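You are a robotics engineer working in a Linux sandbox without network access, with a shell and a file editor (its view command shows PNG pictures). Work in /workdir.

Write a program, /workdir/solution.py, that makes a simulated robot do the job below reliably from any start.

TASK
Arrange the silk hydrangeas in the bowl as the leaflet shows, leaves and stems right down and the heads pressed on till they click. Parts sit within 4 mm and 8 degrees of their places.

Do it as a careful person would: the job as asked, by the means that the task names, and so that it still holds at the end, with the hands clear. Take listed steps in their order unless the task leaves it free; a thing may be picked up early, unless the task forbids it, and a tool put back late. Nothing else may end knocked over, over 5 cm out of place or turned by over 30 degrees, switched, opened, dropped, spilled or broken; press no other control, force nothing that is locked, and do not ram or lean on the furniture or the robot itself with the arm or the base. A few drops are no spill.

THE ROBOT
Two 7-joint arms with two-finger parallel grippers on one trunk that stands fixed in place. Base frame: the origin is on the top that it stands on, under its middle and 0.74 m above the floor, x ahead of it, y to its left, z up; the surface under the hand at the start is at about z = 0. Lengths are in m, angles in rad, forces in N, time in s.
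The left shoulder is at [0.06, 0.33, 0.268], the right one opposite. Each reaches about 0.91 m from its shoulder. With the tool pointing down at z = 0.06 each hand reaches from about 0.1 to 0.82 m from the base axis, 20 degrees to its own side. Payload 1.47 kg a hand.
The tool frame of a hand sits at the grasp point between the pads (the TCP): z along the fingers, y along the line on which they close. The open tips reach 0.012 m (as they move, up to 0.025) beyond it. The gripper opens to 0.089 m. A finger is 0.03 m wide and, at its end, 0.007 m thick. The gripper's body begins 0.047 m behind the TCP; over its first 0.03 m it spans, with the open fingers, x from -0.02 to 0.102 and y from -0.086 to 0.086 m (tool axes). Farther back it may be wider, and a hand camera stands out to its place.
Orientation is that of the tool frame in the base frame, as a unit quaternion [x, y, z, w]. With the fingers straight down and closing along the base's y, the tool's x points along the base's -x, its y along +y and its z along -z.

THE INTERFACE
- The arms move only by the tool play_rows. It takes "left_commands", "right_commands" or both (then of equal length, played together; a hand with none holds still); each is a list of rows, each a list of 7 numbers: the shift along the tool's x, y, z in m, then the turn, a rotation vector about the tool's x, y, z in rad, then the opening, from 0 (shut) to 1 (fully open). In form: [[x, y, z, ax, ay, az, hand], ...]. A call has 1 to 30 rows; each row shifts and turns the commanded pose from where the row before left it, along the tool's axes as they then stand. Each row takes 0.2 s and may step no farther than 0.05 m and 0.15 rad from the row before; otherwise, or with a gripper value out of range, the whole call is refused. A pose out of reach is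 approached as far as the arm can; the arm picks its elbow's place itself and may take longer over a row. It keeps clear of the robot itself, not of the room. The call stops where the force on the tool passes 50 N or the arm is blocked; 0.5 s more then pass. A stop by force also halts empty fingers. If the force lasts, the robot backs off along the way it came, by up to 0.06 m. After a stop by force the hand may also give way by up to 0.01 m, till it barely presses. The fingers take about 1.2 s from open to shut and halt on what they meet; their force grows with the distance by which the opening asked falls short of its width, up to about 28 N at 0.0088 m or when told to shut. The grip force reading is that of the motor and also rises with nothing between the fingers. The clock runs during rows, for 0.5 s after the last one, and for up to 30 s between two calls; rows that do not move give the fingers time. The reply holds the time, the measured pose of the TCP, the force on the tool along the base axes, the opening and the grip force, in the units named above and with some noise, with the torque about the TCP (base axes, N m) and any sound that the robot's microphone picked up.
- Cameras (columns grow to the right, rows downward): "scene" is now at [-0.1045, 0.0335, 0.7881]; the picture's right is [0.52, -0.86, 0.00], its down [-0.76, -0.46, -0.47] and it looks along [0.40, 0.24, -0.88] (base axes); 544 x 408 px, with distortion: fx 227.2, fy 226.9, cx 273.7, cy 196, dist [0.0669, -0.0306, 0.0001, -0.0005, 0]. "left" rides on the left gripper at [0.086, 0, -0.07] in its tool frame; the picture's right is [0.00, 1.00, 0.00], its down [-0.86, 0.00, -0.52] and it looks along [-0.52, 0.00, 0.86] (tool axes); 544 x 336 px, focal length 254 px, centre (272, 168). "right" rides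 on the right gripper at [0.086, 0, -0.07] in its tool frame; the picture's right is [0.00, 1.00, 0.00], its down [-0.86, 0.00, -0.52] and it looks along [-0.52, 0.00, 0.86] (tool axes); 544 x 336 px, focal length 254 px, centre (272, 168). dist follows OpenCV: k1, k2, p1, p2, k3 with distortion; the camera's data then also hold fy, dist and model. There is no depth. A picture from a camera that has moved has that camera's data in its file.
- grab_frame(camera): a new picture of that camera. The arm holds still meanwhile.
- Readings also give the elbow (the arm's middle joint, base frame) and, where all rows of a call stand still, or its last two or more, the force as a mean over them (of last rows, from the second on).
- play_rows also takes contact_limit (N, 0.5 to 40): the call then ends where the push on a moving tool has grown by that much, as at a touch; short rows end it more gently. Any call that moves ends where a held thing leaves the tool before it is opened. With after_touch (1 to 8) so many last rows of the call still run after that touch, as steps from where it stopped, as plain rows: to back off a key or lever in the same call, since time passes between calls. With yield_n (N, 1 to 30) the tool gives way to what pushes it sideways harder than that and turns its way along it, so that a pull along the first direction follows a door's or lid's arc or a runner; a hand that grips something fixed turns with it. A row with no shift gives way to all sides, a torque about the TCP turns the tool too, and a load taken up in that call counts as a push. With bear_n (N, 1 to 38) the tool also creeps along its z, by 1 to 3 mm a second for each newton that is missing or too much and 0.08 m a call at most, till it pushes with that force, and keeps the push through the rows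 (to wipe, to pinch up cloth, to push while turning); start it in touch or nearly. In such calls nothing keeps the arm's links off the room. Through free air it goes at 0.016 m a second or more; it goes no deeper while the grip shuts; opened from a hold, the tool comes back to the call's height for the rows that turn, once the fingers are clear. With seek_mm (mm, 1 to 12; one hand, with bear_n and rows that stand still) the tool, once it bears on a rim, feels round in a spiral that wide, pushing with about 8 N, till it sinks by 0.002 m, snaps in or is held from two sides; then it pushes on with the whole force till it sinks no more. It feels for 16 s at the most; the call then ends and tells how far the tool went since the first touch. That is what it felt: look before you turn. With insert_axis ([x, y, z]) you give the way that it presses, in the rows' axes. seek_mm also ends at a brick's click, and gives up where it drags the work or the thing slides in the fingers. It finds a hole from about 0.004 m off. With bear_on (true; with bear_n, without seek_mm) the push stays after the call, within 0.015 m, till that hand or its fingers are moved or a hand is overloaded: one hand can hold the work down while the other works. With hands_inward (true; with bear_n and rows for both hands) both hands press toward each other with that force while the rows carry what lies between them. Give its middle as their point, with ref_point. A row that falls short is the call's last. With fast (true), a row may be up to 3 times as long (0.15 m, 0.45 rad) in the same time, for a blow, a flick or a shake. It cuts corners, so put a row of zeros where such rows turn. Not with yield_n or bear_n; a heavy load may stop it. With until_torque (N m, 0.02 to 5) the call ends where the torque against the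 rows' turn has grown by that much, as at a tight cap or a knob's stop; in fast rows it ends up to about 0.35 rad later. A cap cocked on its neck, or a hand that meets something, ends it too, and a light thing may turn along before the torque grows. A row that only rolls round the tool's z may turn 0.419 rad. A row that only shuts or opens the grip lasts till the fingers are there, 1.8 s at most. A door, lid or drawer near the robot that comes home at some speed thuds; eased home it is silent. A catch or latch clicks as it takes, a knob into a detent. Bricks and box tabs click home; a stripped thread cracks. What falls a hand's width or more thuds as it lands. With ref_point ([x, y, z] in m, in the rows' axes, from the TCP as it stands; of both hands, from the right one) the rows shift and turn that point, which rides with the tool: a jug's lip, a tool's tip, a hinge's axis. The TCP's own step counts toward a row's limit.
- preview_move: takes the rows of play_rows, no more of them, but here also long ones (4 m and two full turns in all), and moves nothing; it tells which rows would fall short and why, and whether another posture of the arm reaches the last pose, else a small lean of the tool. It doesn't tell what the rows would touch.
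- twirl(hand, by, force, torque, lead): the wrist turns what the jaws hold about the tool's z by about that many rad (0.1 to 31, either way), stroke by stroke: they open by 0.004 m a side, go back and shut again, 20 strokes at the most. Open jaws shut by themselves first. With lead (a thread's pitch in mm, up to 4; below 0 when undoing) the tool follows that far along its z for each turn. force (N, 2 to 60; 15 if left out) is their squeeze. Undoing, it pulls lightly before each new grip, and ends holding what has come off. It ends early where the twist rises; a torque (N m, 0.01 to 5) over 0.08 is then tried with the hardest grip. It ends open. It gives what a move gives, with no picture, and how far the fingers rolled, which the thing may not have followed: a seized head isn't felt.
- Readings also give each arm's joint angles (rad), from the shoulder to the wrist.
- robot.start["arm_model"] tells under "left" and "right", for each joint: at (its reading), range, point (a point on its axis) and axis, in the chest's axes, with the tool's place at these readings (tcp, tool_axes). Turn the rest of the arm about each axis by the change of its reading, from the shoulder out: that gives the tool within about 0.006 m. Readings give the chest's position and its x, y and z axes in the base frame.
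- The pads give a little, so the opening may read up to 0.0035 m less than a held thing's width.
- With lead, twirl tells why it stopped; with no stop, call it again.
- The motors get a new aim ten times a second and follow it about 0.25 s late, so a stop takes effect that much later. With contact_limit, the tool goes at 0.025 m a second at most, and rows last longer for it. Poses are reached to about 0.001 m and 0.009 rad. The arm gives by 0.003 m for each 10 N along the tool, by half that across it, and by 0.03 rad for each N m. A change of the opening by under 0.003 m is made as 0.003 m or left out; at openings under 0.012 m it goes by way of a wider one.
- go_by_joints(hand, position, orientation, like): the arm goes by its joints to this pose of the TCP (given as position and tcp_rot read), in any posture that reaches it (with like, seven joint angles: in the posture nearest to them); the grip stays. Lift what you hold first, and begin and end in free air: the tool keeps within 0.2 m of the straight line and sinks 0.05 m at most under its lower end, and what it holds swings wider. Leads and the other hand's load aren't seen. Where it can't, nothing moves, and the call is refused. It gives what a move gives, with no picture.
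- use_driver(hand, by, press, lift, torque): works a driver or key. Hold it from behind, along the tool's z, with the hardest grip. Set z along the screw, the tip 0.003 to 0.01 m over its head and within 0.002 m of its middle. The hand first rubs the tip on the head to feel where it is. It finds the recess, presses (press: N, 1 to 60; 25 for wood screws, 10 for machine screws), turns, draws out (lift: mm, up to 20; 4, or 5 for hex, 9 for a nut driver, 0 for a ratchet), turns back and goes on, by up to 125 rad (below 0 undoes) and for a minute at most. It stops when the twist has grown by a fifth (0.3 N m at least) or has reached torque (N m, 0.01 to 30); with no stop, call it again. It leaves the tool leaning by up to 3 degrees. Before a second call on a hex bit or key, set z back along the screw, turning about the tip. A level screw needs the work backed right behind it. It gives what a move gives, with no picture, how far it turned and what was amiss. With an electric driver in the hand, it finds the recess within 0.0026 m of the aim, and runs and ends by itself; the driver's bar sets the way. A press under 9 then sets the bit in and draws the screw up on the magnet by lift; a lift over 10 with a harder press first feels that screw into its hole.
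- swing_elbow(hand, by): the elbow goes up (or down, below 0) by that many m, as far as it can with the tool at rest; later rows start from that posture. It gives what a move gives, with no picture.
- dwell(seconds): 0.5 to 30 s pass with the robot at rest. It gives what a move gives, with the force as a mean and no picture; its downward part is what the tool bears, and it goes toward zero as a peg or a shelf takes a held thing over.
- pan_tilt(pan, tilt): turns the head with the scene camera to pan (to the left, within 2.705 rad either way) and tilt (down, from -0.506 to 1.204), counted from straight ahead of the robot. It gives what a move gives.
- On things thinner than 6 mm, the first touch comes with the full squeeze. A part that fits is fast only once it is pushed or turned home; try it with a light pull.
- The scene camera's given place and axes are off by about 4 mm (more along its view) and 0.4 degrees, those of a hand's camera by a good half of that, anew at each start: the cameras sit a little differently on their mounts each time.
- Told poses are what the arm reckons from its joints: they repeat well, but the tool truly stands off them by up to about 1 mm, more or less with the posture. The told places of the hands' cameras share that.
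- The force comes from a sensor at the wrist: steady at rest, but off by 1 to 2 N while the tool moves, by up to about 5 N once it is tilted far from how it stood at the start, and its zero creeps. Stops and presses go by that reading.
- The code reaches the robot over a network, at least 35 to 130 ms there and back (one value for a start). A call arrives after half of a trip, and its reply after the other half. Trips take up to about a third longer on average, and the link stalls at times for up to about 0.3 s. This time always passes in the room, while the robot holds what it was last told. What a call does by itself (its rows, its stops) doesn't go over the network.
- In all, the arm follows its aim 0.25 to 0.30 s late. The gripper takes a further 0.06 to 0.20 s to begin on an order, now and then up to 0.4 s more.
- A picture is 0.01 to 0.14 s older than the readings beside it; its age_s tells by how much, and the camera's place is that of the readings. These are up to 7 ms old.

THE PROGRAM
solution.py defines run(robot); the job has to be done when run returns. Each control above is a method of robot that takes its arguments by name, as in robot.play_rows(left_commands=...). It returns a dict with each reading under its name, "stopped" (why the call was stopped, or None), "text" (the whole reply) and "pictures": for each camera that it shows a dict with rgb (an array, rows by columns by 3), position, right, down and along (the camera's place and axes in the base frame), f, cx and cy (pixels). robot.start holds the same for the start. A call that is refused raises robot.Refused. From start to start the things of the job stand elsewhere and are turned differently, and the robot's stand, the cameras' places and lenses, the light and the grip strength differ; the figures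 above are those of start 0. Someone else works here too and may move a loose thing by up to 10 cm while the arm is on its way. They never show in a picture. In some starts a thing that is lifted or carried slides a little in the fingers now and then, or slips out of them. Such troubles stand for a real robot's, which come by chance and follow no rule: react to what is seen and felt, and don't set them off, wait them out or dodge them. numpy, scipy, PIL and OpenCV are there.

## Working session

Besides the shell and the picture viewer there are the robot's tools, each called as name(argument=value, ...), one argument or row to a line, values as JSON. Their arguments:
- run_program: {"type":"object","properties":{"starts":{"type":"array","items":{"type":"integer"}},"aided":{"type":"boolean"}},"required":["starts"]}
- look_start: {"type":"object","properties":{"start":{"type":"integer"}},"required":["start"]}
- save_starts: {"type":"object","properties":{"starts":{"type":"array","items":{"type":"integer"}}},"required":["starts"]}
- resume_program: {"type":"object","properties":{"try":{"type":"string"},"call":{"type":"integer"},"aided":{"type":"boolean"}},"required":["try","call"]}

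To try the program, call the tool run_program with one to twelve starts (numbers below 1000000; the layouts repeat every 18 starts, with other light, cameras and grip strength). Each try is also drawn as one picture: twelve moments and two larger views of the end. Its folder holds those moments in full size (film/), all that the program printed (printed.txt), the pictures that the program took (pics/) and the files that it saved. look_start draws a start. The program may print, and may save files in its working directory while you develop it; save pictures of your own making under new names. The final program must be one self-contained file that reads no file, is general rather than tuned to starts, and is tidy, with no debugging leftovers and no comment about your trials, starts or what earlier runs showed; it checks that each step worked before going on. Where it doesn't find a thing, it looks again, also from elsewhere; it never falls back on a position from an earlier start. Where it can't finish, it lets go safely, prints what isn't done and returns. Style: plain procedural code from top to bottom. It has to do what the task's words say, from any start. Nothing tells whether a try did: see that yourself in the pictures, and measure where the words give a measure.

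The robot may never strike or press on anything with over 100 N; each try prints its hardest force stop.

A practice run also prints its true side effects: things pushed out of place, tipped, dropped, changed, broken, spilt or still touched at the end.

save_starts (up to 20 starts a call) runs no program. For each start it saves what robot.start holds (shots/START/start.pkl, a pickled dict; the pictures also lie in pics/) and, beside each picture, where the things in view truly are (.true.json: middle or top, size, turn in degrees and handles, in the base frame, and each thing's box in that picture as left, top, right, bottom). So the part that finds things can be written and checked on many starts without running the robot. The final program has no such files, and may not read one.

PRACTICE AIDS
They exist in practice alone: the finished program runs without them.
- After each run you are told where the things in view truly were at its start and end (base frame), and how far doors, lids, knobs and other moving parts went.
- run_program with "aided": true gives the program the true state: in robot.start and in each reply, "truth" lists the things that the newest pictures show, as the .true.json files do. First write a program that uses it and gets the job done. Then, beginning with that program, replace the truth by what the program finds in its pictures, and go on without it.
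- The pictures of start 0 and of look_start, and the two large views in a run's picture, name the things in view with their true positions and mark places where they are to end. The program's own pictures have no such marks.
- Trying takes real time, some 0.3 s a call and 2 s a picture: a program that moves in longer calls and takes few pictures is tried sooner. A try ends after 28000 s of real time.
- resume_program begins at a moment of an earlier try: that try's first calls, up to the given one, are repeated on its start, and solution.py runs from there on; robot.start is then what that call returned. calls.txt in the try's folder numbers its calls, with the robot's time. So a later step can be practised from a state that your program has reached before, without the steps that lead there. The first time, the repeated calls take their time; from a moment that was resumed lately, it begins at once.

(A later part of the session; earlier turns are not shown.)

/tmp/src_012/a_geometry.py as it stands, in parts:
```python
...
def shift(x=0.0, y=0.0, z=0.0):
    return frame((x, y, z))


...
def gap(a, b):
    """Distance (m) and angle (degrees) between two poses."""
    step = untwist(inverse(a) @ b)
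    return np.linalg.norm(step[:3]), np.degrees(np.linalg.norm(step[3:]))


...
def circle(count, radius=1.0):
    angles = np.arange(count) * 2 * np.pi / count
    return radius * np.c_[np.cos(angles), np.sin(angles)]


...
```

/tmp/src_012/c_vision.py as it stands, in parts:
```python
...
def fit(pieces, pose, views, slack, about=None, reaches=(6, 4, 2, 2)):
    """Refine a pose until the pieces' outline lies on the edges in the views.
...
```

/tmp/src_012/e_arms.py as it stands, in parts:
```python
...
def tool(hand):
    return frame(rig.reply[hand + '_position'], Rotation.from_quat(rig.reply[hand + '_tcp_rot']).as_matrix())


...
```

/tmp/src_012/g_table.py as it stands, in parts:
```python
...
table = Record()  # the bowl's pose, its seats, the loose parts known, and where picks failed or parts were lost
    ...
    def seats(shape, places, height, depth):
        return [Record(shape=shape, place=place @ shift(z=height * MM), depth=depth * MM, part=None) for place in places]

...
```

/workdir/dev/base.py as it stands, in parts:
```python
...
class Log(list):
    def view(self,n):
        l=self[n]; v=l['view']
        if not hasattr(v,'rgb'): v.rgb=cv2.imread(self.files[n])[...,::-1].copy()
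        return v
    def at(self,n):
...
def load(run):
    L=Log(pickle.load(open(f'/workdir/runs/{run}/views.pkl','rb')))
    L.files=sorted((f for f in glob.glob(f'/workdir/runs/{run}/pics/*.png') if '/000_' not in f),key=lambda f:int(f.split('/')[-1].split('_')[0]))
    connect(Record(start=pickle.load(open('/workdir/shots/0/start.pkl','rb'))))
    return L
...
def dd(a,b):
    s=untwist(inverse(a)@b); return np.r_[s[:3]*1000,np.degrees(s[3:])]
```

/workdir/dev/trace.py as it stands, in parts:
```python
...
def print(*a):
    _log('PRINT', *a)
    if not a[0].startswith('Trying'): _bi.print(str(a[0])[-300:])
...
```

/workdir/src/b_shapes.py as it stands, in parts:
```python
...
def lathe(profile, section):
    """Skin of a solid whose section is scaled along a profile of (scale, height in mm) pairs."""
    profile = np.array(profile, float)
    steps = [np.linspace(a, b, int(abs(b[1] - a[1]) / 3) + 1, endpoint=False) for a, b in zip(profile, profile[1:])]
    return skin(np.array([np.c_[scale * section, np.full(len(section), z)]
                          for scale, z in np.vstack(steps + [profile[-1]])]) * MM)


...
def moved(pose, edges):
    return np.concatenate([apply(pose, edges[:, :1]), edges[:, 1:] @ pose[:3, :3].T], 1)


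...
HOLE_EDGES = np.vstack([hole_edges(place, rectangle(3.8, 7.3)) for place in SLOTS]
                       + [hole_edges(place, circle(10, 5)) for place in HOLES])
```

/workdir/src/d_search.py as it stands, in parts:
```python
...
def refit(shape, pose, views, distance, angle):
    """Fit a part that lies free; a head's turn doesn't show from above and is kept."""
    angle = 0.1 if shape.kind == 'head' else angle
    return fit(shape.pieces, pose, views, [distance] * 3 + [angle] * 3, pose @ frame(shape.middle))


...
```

View /workdir/dev/v.png

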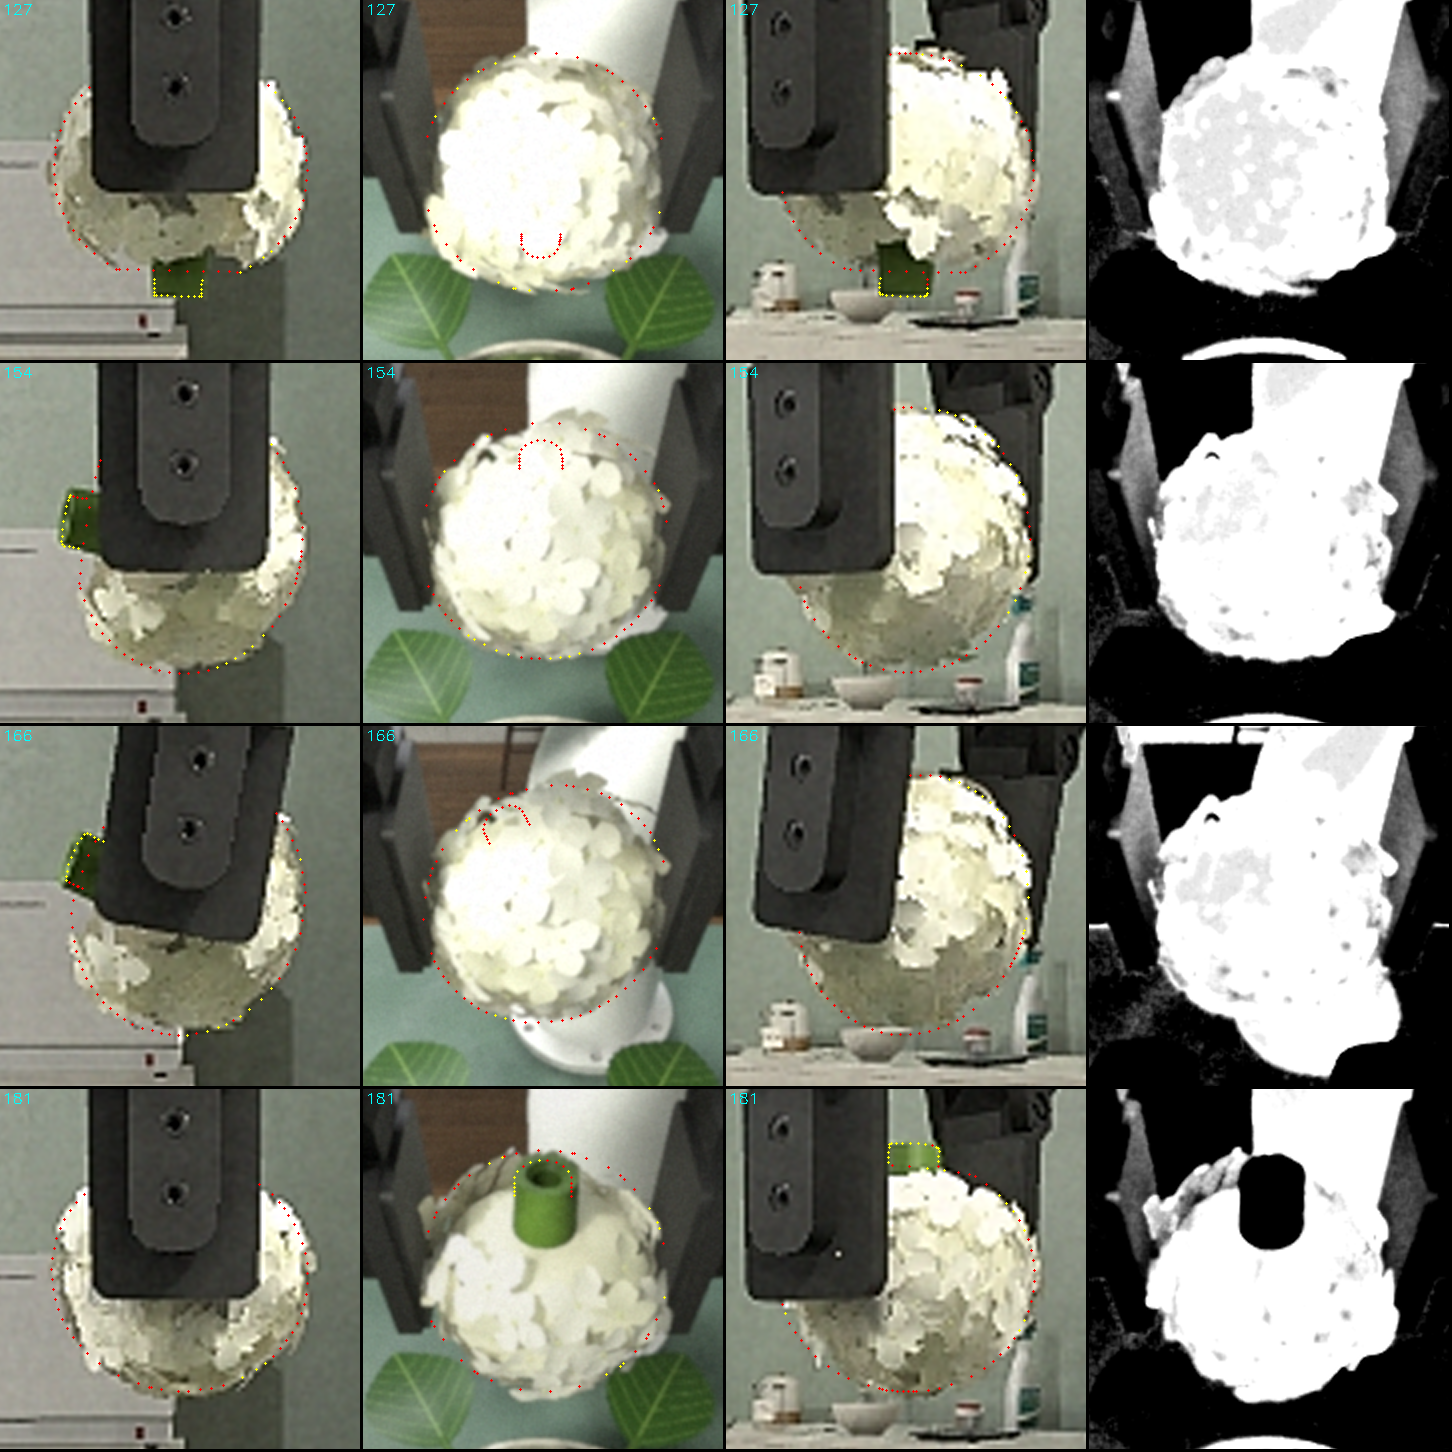

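```bash
cd /workdir; cat > dev/u8.py <<'E'
exec(open('/workdir/dev/base.py').read())
RIM=lathe([(0,-0.05),(1,0),(0,0.05)],circle(72,82))
rng=np.random.default_rng(1)
for run in sys.argv[1:]:
    L=load(run); last=-1
    for n,l in enumerate(L):
        if l['who']=='inspect' and l['hand']=='left' and l['load'][0]=='left' and len(l['seated'])!=last and l['load'][3].final:
            last=len(l['seated']); v=L.at(n); side=L.view(n-1)
            holes=[('green',HOLE_EDGES)]; rim=[('green',RIM)]
            parts=[(s.shape.pieces[0][0],moved(s.place,s.shape.pieces[0][1])) for s in table.seats if s.shape.kind!='stem']
            p,s=fit(holes,table.bowl,[v],(1.5,1.5,.1,.1,.1,1.5),reaches=(4,2,2))
            p2,s2=fit(rim,table.bowl,[v],(1.5,1.5,.1,.1,.1,.1),reaches=(4,2,2))
            al=holes+rim+parts
            p3,s3=fit(al,table.bowl,[v],(1.5,1.5,.1,.1,.1,1.5),reaches=(4,2,2))
            ch=[fit(al,shift(*(r*np.array([np.cos(a),np.sin(a)])))@table.bowl,[v],(1.5,1.5,.1,.1,.1,1.5),reaches=(4,2,2))[1] for r,a in zip((0.012,0.02,0.04,0.06,0.09),rng.uniform(0,7,5))]
            t=[t for t in l['truth'] if t['name']=='flower bowl']
            print(n,last,'holes %.2f'%s,dd(table.bowl,p)[[0,1,5]],'rim %.2f'%s2,dd(table.bowl,p2)[:2],'all %.2f'%s3,dd(table.bowl,p3)[[0,1,5]],'chance %.2f'%max(ch),t and (t[0]['centre'][:2],t[0]['yaw']))
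E
python3 dev/u8.py 012_start1 012_start7
```

```text
12 0 holes 0.82 [-0.4  0.3  0. ] rim 0.77 [-1.4  0.6] all 0.85 [-0.5  0.6  0.2] chance 0.06 []
19 1 holes 0.66 [-0.9  0.1  0.1] rim 0.57 [-1.9 -1.1] all 0.65 [-1.2 -0.1  0.3] chance 0.12 []
26 2 holes 0.71 [0.3 0.1 0.2] rim 0.65 [-0.   1.7] all 0.72 [0.2 0.3 0.5] chance 0.06 []
33 3 holes 0.71 [-0.3 -0.2  0. ] rim 0.40 [ 0.4 -1.3] all 0.59 [ 0.1 -0.4  0.2] chance 0.05 []
40 4 holes 0.70 [0.4 0.1 0.2] rim 0.71 [1.  0.7] all 0.68 [0.5 0.5 0.1] chance 0.05 []
47 5 holes 0.60 [ 0.1 -0.5  0.3] rim 0.62 [ 0.9 -0.3] all 0.64 [ 0.4 -0.3  0.2] chance 0.10 []
56 6 holes 0.36 [-0.   0.6  0.1] rim 0.50 [0.4 1.4] all 0.54 [0.9 0.5 0.3] chance 0.10 []
63 7 holes 0.41 [0.3 0.2 0.2] rim 0.51 [1.6 0.2] all 0.54 [ 1.4 -0.6  0.3] chance 0.10 []
70 8 holes 0.32 [ 0.  -0.1  0.3] rim 0.55 [1.8 0.4] all 0.51 [1.7 0.8 0.2] chance 0.07 []
77 9 holes 0.30 [-0.5  0.3  0.5] rim 0.48 [-1.   1.4] all 0.53 [0.5 0.6 0.2] chance 0.08 []
84 10 holes 0.28 [-0.3  0.2  0.2] rim 0.51 [-0.   0.8] all 0.47 [0.2 0.  0.4] chance 0.10 []
95 11 holes 0.22 [-0.4 -0.  -0.1] rim 0.53 [-0.6  0.7] all 0.49 [-0.1  0.2  0.4] chance 0.08 []
102 12 holes 0.16 [ 0.8  0.3 -0.7] rim 0.56 [1.2 0.3] all 0.53 [ 1.1 -0.2  0.2] chance 0.10 []
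115 13 holes 0.13 [-0.1 -0.2 -0.2] rim 0.63 [-1.1  0.6] all 0.46 [ 0.1 -0.2  0.2] chance 0.10 []
122 14 holes 0.10 [ 0.   0.4 -0.2] rim 0.36 [ 2.2 -0.3] all 0.38 [1.8 0.5 0.2] chance 0.10 []
129 15 holes 0.10 [ 0.   0.1 -0. ] rim 0.31 [1.5 0.1] all 0.36 [ 1.  -1.   0.4] chance 0.11 []
136 16 holes 0.08 [-0.1  0.1 -0. ] rim 0.26 [-0.2 -0.6] all 0.31 [ 0.8 -0.7  0.3] chance 0.10 []
147 17 holes 0.11 [ 0.2  0.3 -0.4] rim 0.30 [0.2 2. ] all 0.33 [0.5 0.9 0.2] chance 0.11 []
154 18 holes 0.11 [-0.1 -1.1 -0.7] rim 0.24 [ 0.6 -1.9] all 0.34 [ 0.5 -0.3  0.2] chance 0.08 []
161 19 holes 0.06 [ 0.3 -0.1 -0.1] rim 0.05 [1.  0.3] all 0.27 [1.  0.2 0.3] chance 0.05 []
12 0 holes 0.85 [-0.6 -0.3  0. ] rim 0.80 [-1.3  0.2] all 0.85 [-0.7 -0.1  0.1] chance 0.04 ([0.297, 0.288], -90.0)
19 1 holes 0.64 [ 0.4 -0.3 -0.2] rim 0.52 [-0.8 -0.7] all 0.66 [-0.1 -0.  -0.2] chance 0.08 []
26 2 holes 0.74 [-0.9  0.2 -0. ] rim 0.68 [-0.4  1.3] all 0.70 [-0.7  0.4 -0. ] chance 0.06 ([0.297, 0.288], -90.0)
33 3 holes 0.74 [ 0.7  0.2 -0.2] rim 0.45 [ 0.4 -2.2] all 0.58 [ 0.9  0.2 -0.1] chance 0.05 []
40 4 holes 0.67 [-0.4  0.7  0.1] rim 0.64 [0.5 0.8] all 0.68 [0.  0.8 0.1] chance 0.05 ([0.297, 0.288], -90.0)
51 5 holes 0.62 [0.4 0.5 0. ] rim 0.52 [ 1.3 -0.4] all 0.66 [ 0.8  0.5 -0.1] chance 0.06 []
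60 6 holes 0.43 [ 0.2 -0.   0.1] rim 0.49 [0.4 1.4] all 0.56 [ 1.1  0.3 -0.1] chance 0.12 []
67 7 holes 0.43 [ 0.1  0.2 -0.1] rim 0.58 [0.6 1.7] all 0.55 [ 1.3  0.7 -0.2] chance 0.09 []
74 8 holes 0.35 [-0.3  0.3 -0.1] rim 0.45 [1.4 1. ] all 0.50 [ 1.1  0.6 -0.2] chance 0.11 []
81 9 holes 0.35 [-0.4 -0.1  0.2] rim 0.44 [-0.9  1.1] all 0.54 [0.3 0.7 0. ] chance 0.07 []
88 10 holes 0.28 [-0.  -0.4  0.1] rim 0.34 [-1.3  0.2] all 0.50 [ 0.9 -0.4 -0.3] chance 0.09 []
95 11 holes 0.17 [-0.1  0.   0.2] rim 0.52 [0.  0.5] all 0.47 [0.5 0.3 0.1] chance 0.11 []
102 12 holes 0.09 [ 0.1 -0.3  0.1] rim 0.47 [1.6 0.5] all 0.50 [ 1.7 -0.3 -0.2] chance 0.08 []
115 13 holes 0.07 [-0.3  0.3  0.2] rim 0.58 [-1.1  0. ] all 0.44 [ 0.1 -0.2  0.1] chance 0.07 []
122 14 holes 0.03 [-0.1 -0.1  0.1] rim 0.52 [1.5 0.3] all 0.36 [ 1.1  0.4 -0.2] chance 0.08 []
131 15 holes 0.05 [-0.3  0.4 -0. ] rim 0.30 [ 1.9 -0.4] all 0.36 [ 1.6 -1.  -0. ] chance 0.07 []
138 16 holes 0.05 [ 0.1 -0.  -0.2] rim 0.35 [1.  2.2] all 0.31 [ 1.2  0.6 -0.1] chance 0.06 []
145 17 holes 0.11 [-0.2  0.1 -0.4] rim 0.28 [0.  1.3] all 0.33 [-0.2  0.2 -0.3] chance 0.07 []
152 18 holes 0.05 [-0.6 -0.2 -0.5] rim 0.24 [ 0.4 -2.6] all 0.31 [ 0.4 -1.1 -0.1] chance 0.10 []
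159 19 holes 0.09 [-0.2 -0.4  0.1] rim 0.06 [1.1 0.2] all 0.26 [ 0.7 -0.7 -0. ] chance 0.04 []
```

```bash
cd /workdir; cat > dev/u9.py <<'E'
exec(open('/workdir/dev/base.py').read())
import collections
R=collections.defaultdict(list)
def chk(s,views,off=np.eye(4)):
    goal=off@table.bowl@s.place; depth={'leaf':.02,'stem':.0275,'head':0}[s.shape.kind]
    colour,edges=s.shape.pieces[0]; a=.1 if s.shape.kind=='head' else 3
    ab=goal@shift(z=depth)
    pose,sup=fit([(colour,edges[edges[:,0,2]>depth])],goal,views,(1.5,1.5,1.5,a,a,a),ab)
    return np.r_[sup*100,np.linalg.norm(dd(ab,pose@shift(z=depth))[:3]),gap(goal,pose)[1]]
for run in sys.argv[1:]:
    L=load(run)
    for n,l in enumerate(L):
        if l['who']=='put_in' and l['hand']=='left' and not l['load']:
            v=L.at(n); s=table.seats[-1]
            R['release',s.shape.name].append(chk(s,[L.view(n-1),v])); R['release-chance',s.shape.name].append(chk(s,[L.view(n-1),v],shift(.009,.006,0)))
        if l['who']=='look_round' and len(l['seated']) in (6,13,20) and L[n-1]['who']=='look_round' and L[n-2]['who']=='put_in':
            v=L.at(n)
            for s in table.seats: R['stage%d'%len(table.seats),s.shape.name].append(chk(s,[L.view(n-1),v]))
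        if l['who']=='pick_up' and l['loose'] and 'head' in l['loose'][0][0]:
            v=L.at(n); c=tool(l['hand'])[:2,3]; p=min(table.loose,key=lambda p:np.linalg.norm(p.pose[:2,3]-c))
            q,s=refit(p.shape,p.pose,[v],3,3); R['pick',p.shape.name].append([s*100,gap(q,p.pose)[0]*1000,0])
for k in sorted(R):
    a=np.array(R[k]); print(k,len(a),'min',a.min(0),'med',np.median(a,0),'max',a.max(0))
E
python3 dev/u9.py 012_start1 012_start7 012_start2 012_start5 012_start0
```

```text
('pick', 'blue head') 12 min [46.8  0.9  0. ] med [50.8  1.4  0. ] max [54.8  2.5  0. ]
('pick', 'pink head') 4 min [41.9  1.5  0. ] med [45.2  1.8  0. ] max [46.8  2.6  0. ]
('pick', 'white head') 17 min [33.9  0.9  0. ] med [51.6  1.3  0. ] max [53.2  2.2  0. ]
('release', 'blue head') 12 min [58.3  0.7  0. ] med [68.5  1.6  0. ] max [80.8  3.   0. ]
('release', 'leaf') 30 min [73.2  0.4  1.7] med [79.9  1.2  2.4] max [87.1  2.2  3. ]
('release', 'long stem') 5 min [57.8  0.2  0.2] med [60.   0.8  0.4] max [62.7  1.3  0.5]
('release', 'pink head') 4 min [82.5  1.7  0. ] med [84.   1.7  0. ] max [85.5  2.1  0. ]
('release', 'short stem') 30 min [29.7  0.2  0.1] med [39.8  0.7  0.6] max [46.6  1.6  1.2]
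('release', 'white head') 12 min [50.8  0.8  0. ] med [59.6  1.5  0. ] max [73.4  2.   0. ]
('release-chance', 'blue head') 12 min [11.3  0.3  0. ] med [16.8  0.8  0. ] max [29.7  1.9  0. ]
('release-chance', 'leaf') 30 min [5.5 0.2 0.9] med [20.2  0.9  3.3] max [41.1  4.7  7.2]
('release-chance', 'long stem') 5 min [13.9  1.2  3.4] med [16.3  1.7  4.3] max [29.1  2.4  7.3]
('release-chance', 'pink head') 4 min [16.7  1.   0. ] med [16.8  1.2  0. ] max [17.5  1.4  0. ]
('release-chance', 'short stem') 30 min [0.8 0.1 0.1] med [11.4  1.5  3.1] max [18.6  2.6  5.1]
('release-chance', 'white head') 12 min [5.  0.1 0. ] med [10.   0.4  0. ] max [16.7  0.8  0. ]
('stage13', 'leaf') 30 min [79.   0.4  2. ] med [83.7  0.8  2.3] max [90.7  1.6  2.6]
('stage13', 'long stem') 5 min [52.7  0.3  0.3] med [55.4  0.4  0.4] max [57.2  1.2  0.6]
('stage13', 'short stem') 30 min [35.6  0.1  0.2] med [42.2  0.5  0.6] max [57.6  1.4  1.1]
('stage20', 'blue head') 12 min [45.   0.4  0. ] med [49.1  0.8  0. ] max [82.4  1.3  0. ]
('stage20', 'leaf') 24 min [32.1  0.1  1.9] med [46.7  0.7  2.2] max [72.   1.1  2.8]
('stage20', 'long stem') 4 min [16.8  0.2  0.3] med [19.   0.4  0.6] max [22.3  0.6  0.8]
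('stage20', 'pink head') 4 min [80.   0.7  0. ] med [83.3  1.   0. ] max [85.5  1.8  0. ]
('stage20', 'short stem') 24 min [0. 0. 0.] med [0. 0. 0.] max [3.4 0.6 0.3]
('stage20', 'white head') 12 min [47.7  0.2  0. ] med [62.5  0.8  0. ] max [67.9  1.5  0. ]
('stage6', 'leaf') 30 min [79.2  0.3  2. ] med [84.4  0.8  2.2] max [89.9  1.2  2.7]
```

```bash
cd /workdir; cat > dev/u8.py <<'E'
exec(open('/workdir/dev/base.py').read())
import collections
RIM=lathe([(0,-0.05),(1,0),(0,0.05)],circle(72,82))
rng=np.random.default_rng(1); R=collections.defaultdict(list)
for run in sys.argv[1:]:
    L=load(run)
    for n,l in enumerate(L):
        if l['who'] in('put_in','inspect') and l['hand']=='left' and l['load'] and l['load'][0]=='left' and L[n+1]['who']!='hand_over':
            v=L.at(n); side=L.view(n-1)
            al=[('green',np.vstack([HOLE_EDGES,RIM]))]+[(s.shape.pieces[0][0],moved(s.place,s.shape.pieces[0][1])) for s in table.seats if s.shape.kind!='stem']
            p3,s3=fit(al,table.bowl,[v],(1.5,1.5,.1,.1,.1,1.5),reaches=(4,2))
            ch=[fit(al,shift(*(r*np.array([np.cos(a),np.sin(a)])))@table.bowl,[v],(1.5,1.5,.1,.1,.1,1.5),reaches=(4,2))[1] for r,a in zip((0.012,0.03,0.06),rng.uniform(0,7,3))]
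            R[l['who'],len(table.seats)].append([s3*100,gap(p3,table.bowl)[0]*1000,gap(p3,table.bowl)[1],max(ch)*100])
for k in sorted(R):
    a=np.array(R[k]); print(k,len(a),'min %.0f'%a[:,0].min(),'max',a.max(0))
E
python3 dev/u8.py 012_start1 012_start7 012_start2 012_start5
```

```text
('inspect', 0) 4 min 79 max [86.2  1.   0.1 13.4]
('inspect', 1) 4 min 61 max [66.8  1.2  0.2  9.3]
('inspect', 2) 4 min 66 max [69.5  0.8  0.5 11.8]
('inspect', 3) 4 min 54 max [57.2  0.8  0.2 10.6]
('inspect', 4) 4 min 68 max [73.5  0.8  0.1 10. ]
('inspect', 5) 4 min 56 max [67.3  1.   0.3 10.7]
('inspect', 6) 4 min 51 max [57.6  1.1  0.3 11.2]
('inspect', 7) 4 min 53 max [55.4  1.4  0.2  9.9]
('inspect', 8) 4 min 49 max [51.3  1.9  0.2 15.4]
('inspect', 9) 4 min 50 max [54.1  0.9  0.2 11.3]
('inspect', 10) 10 min 43 max [52.2  0.9  0.4  9.7]
('inspect', 11) 4 min 47 max [50.2  0.8  0.6  9.2]
('inspect', 12) 4 min 50 max [52.4  1.6  0.4 13.7]
('inspect', 13) 6 min 44 max [45.8  0.7  0.6  9.5]
('inspect', 14) 6 min 37 max [39.4  1.8  0.5  9.7]
('inspect', 15) 5 min 34 max [35.8  1.8  0.6  8. ]
('inspect', 16) 6 min 30 max [32.4  1.3  0.5 10.9]
('inspect', 17) 4 min 33 max [34.1  1.   0.4  8.4]
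('inspect', 18) 4 min 30 max [34.1  1.1  0.5  9.8]
('inspect', 19) 4 min 26 max [27.9  1.3  0.5  7.5]
('put_in', 0) 4 min 66 max [81.3  1.2  0.1 16.6]
('put_in', 1) 4 min 50 max [58.1  1.3  0.4  4.1]
('put_in', 2) 4 min 51 max [58.1  1.   0.3 10.5]
('put_in', 3) 4 min 48 max [57.6  1.   0.2  4.3]
('put_in', 4) 4 min 50 max [58.9  0.9  0.3  5.1]
('put_in', 5) 4 min 43 max [50.3  1.3  0.3 10.7]
('put_in', 6) 4 min 41 max [46.6  0.7  0.3  7.9]
('put_in', 7) 4 min 38 max [42.2  1.   0.3  9. ]
('put_in', 8) 4 min 41 max [44.9  1.8  0.3  9.2]
('put_in', 9) 4 min 35 max [40.6  0.7  0.1  6.5]
('put_in', 10) 10 min 33 max [41.4  0.6  0.3  9.3]
('put_in', 11) 4 min 33 max [37.4  0.7  0.5  8.6]
('put_in', 12) 4 min 29 max [40.1  1.7  0.6  9.3]
('put_in', 13) 4 min 34 max [37.6  0.6  0.6  6.9]
('put_in', 14) 4 min 30 max [34.2  1.9  0.4  9.6]
('put_in', 15) 4 min 30 max [32.2  2.   0.5  7.9]
('put_in', 16) 6 min 21 max [26.2  0.9  0.5  8.5]
('put_in', 17) 4 min 19 max [24.1  1.1  0.3  6.6]
('put_in', 18) 4 min 20 max [24.7  0.7  0.6  5.2]
('put_in', 19) 4 min 21 max [26.1  1.1  0.4  5.2]
```

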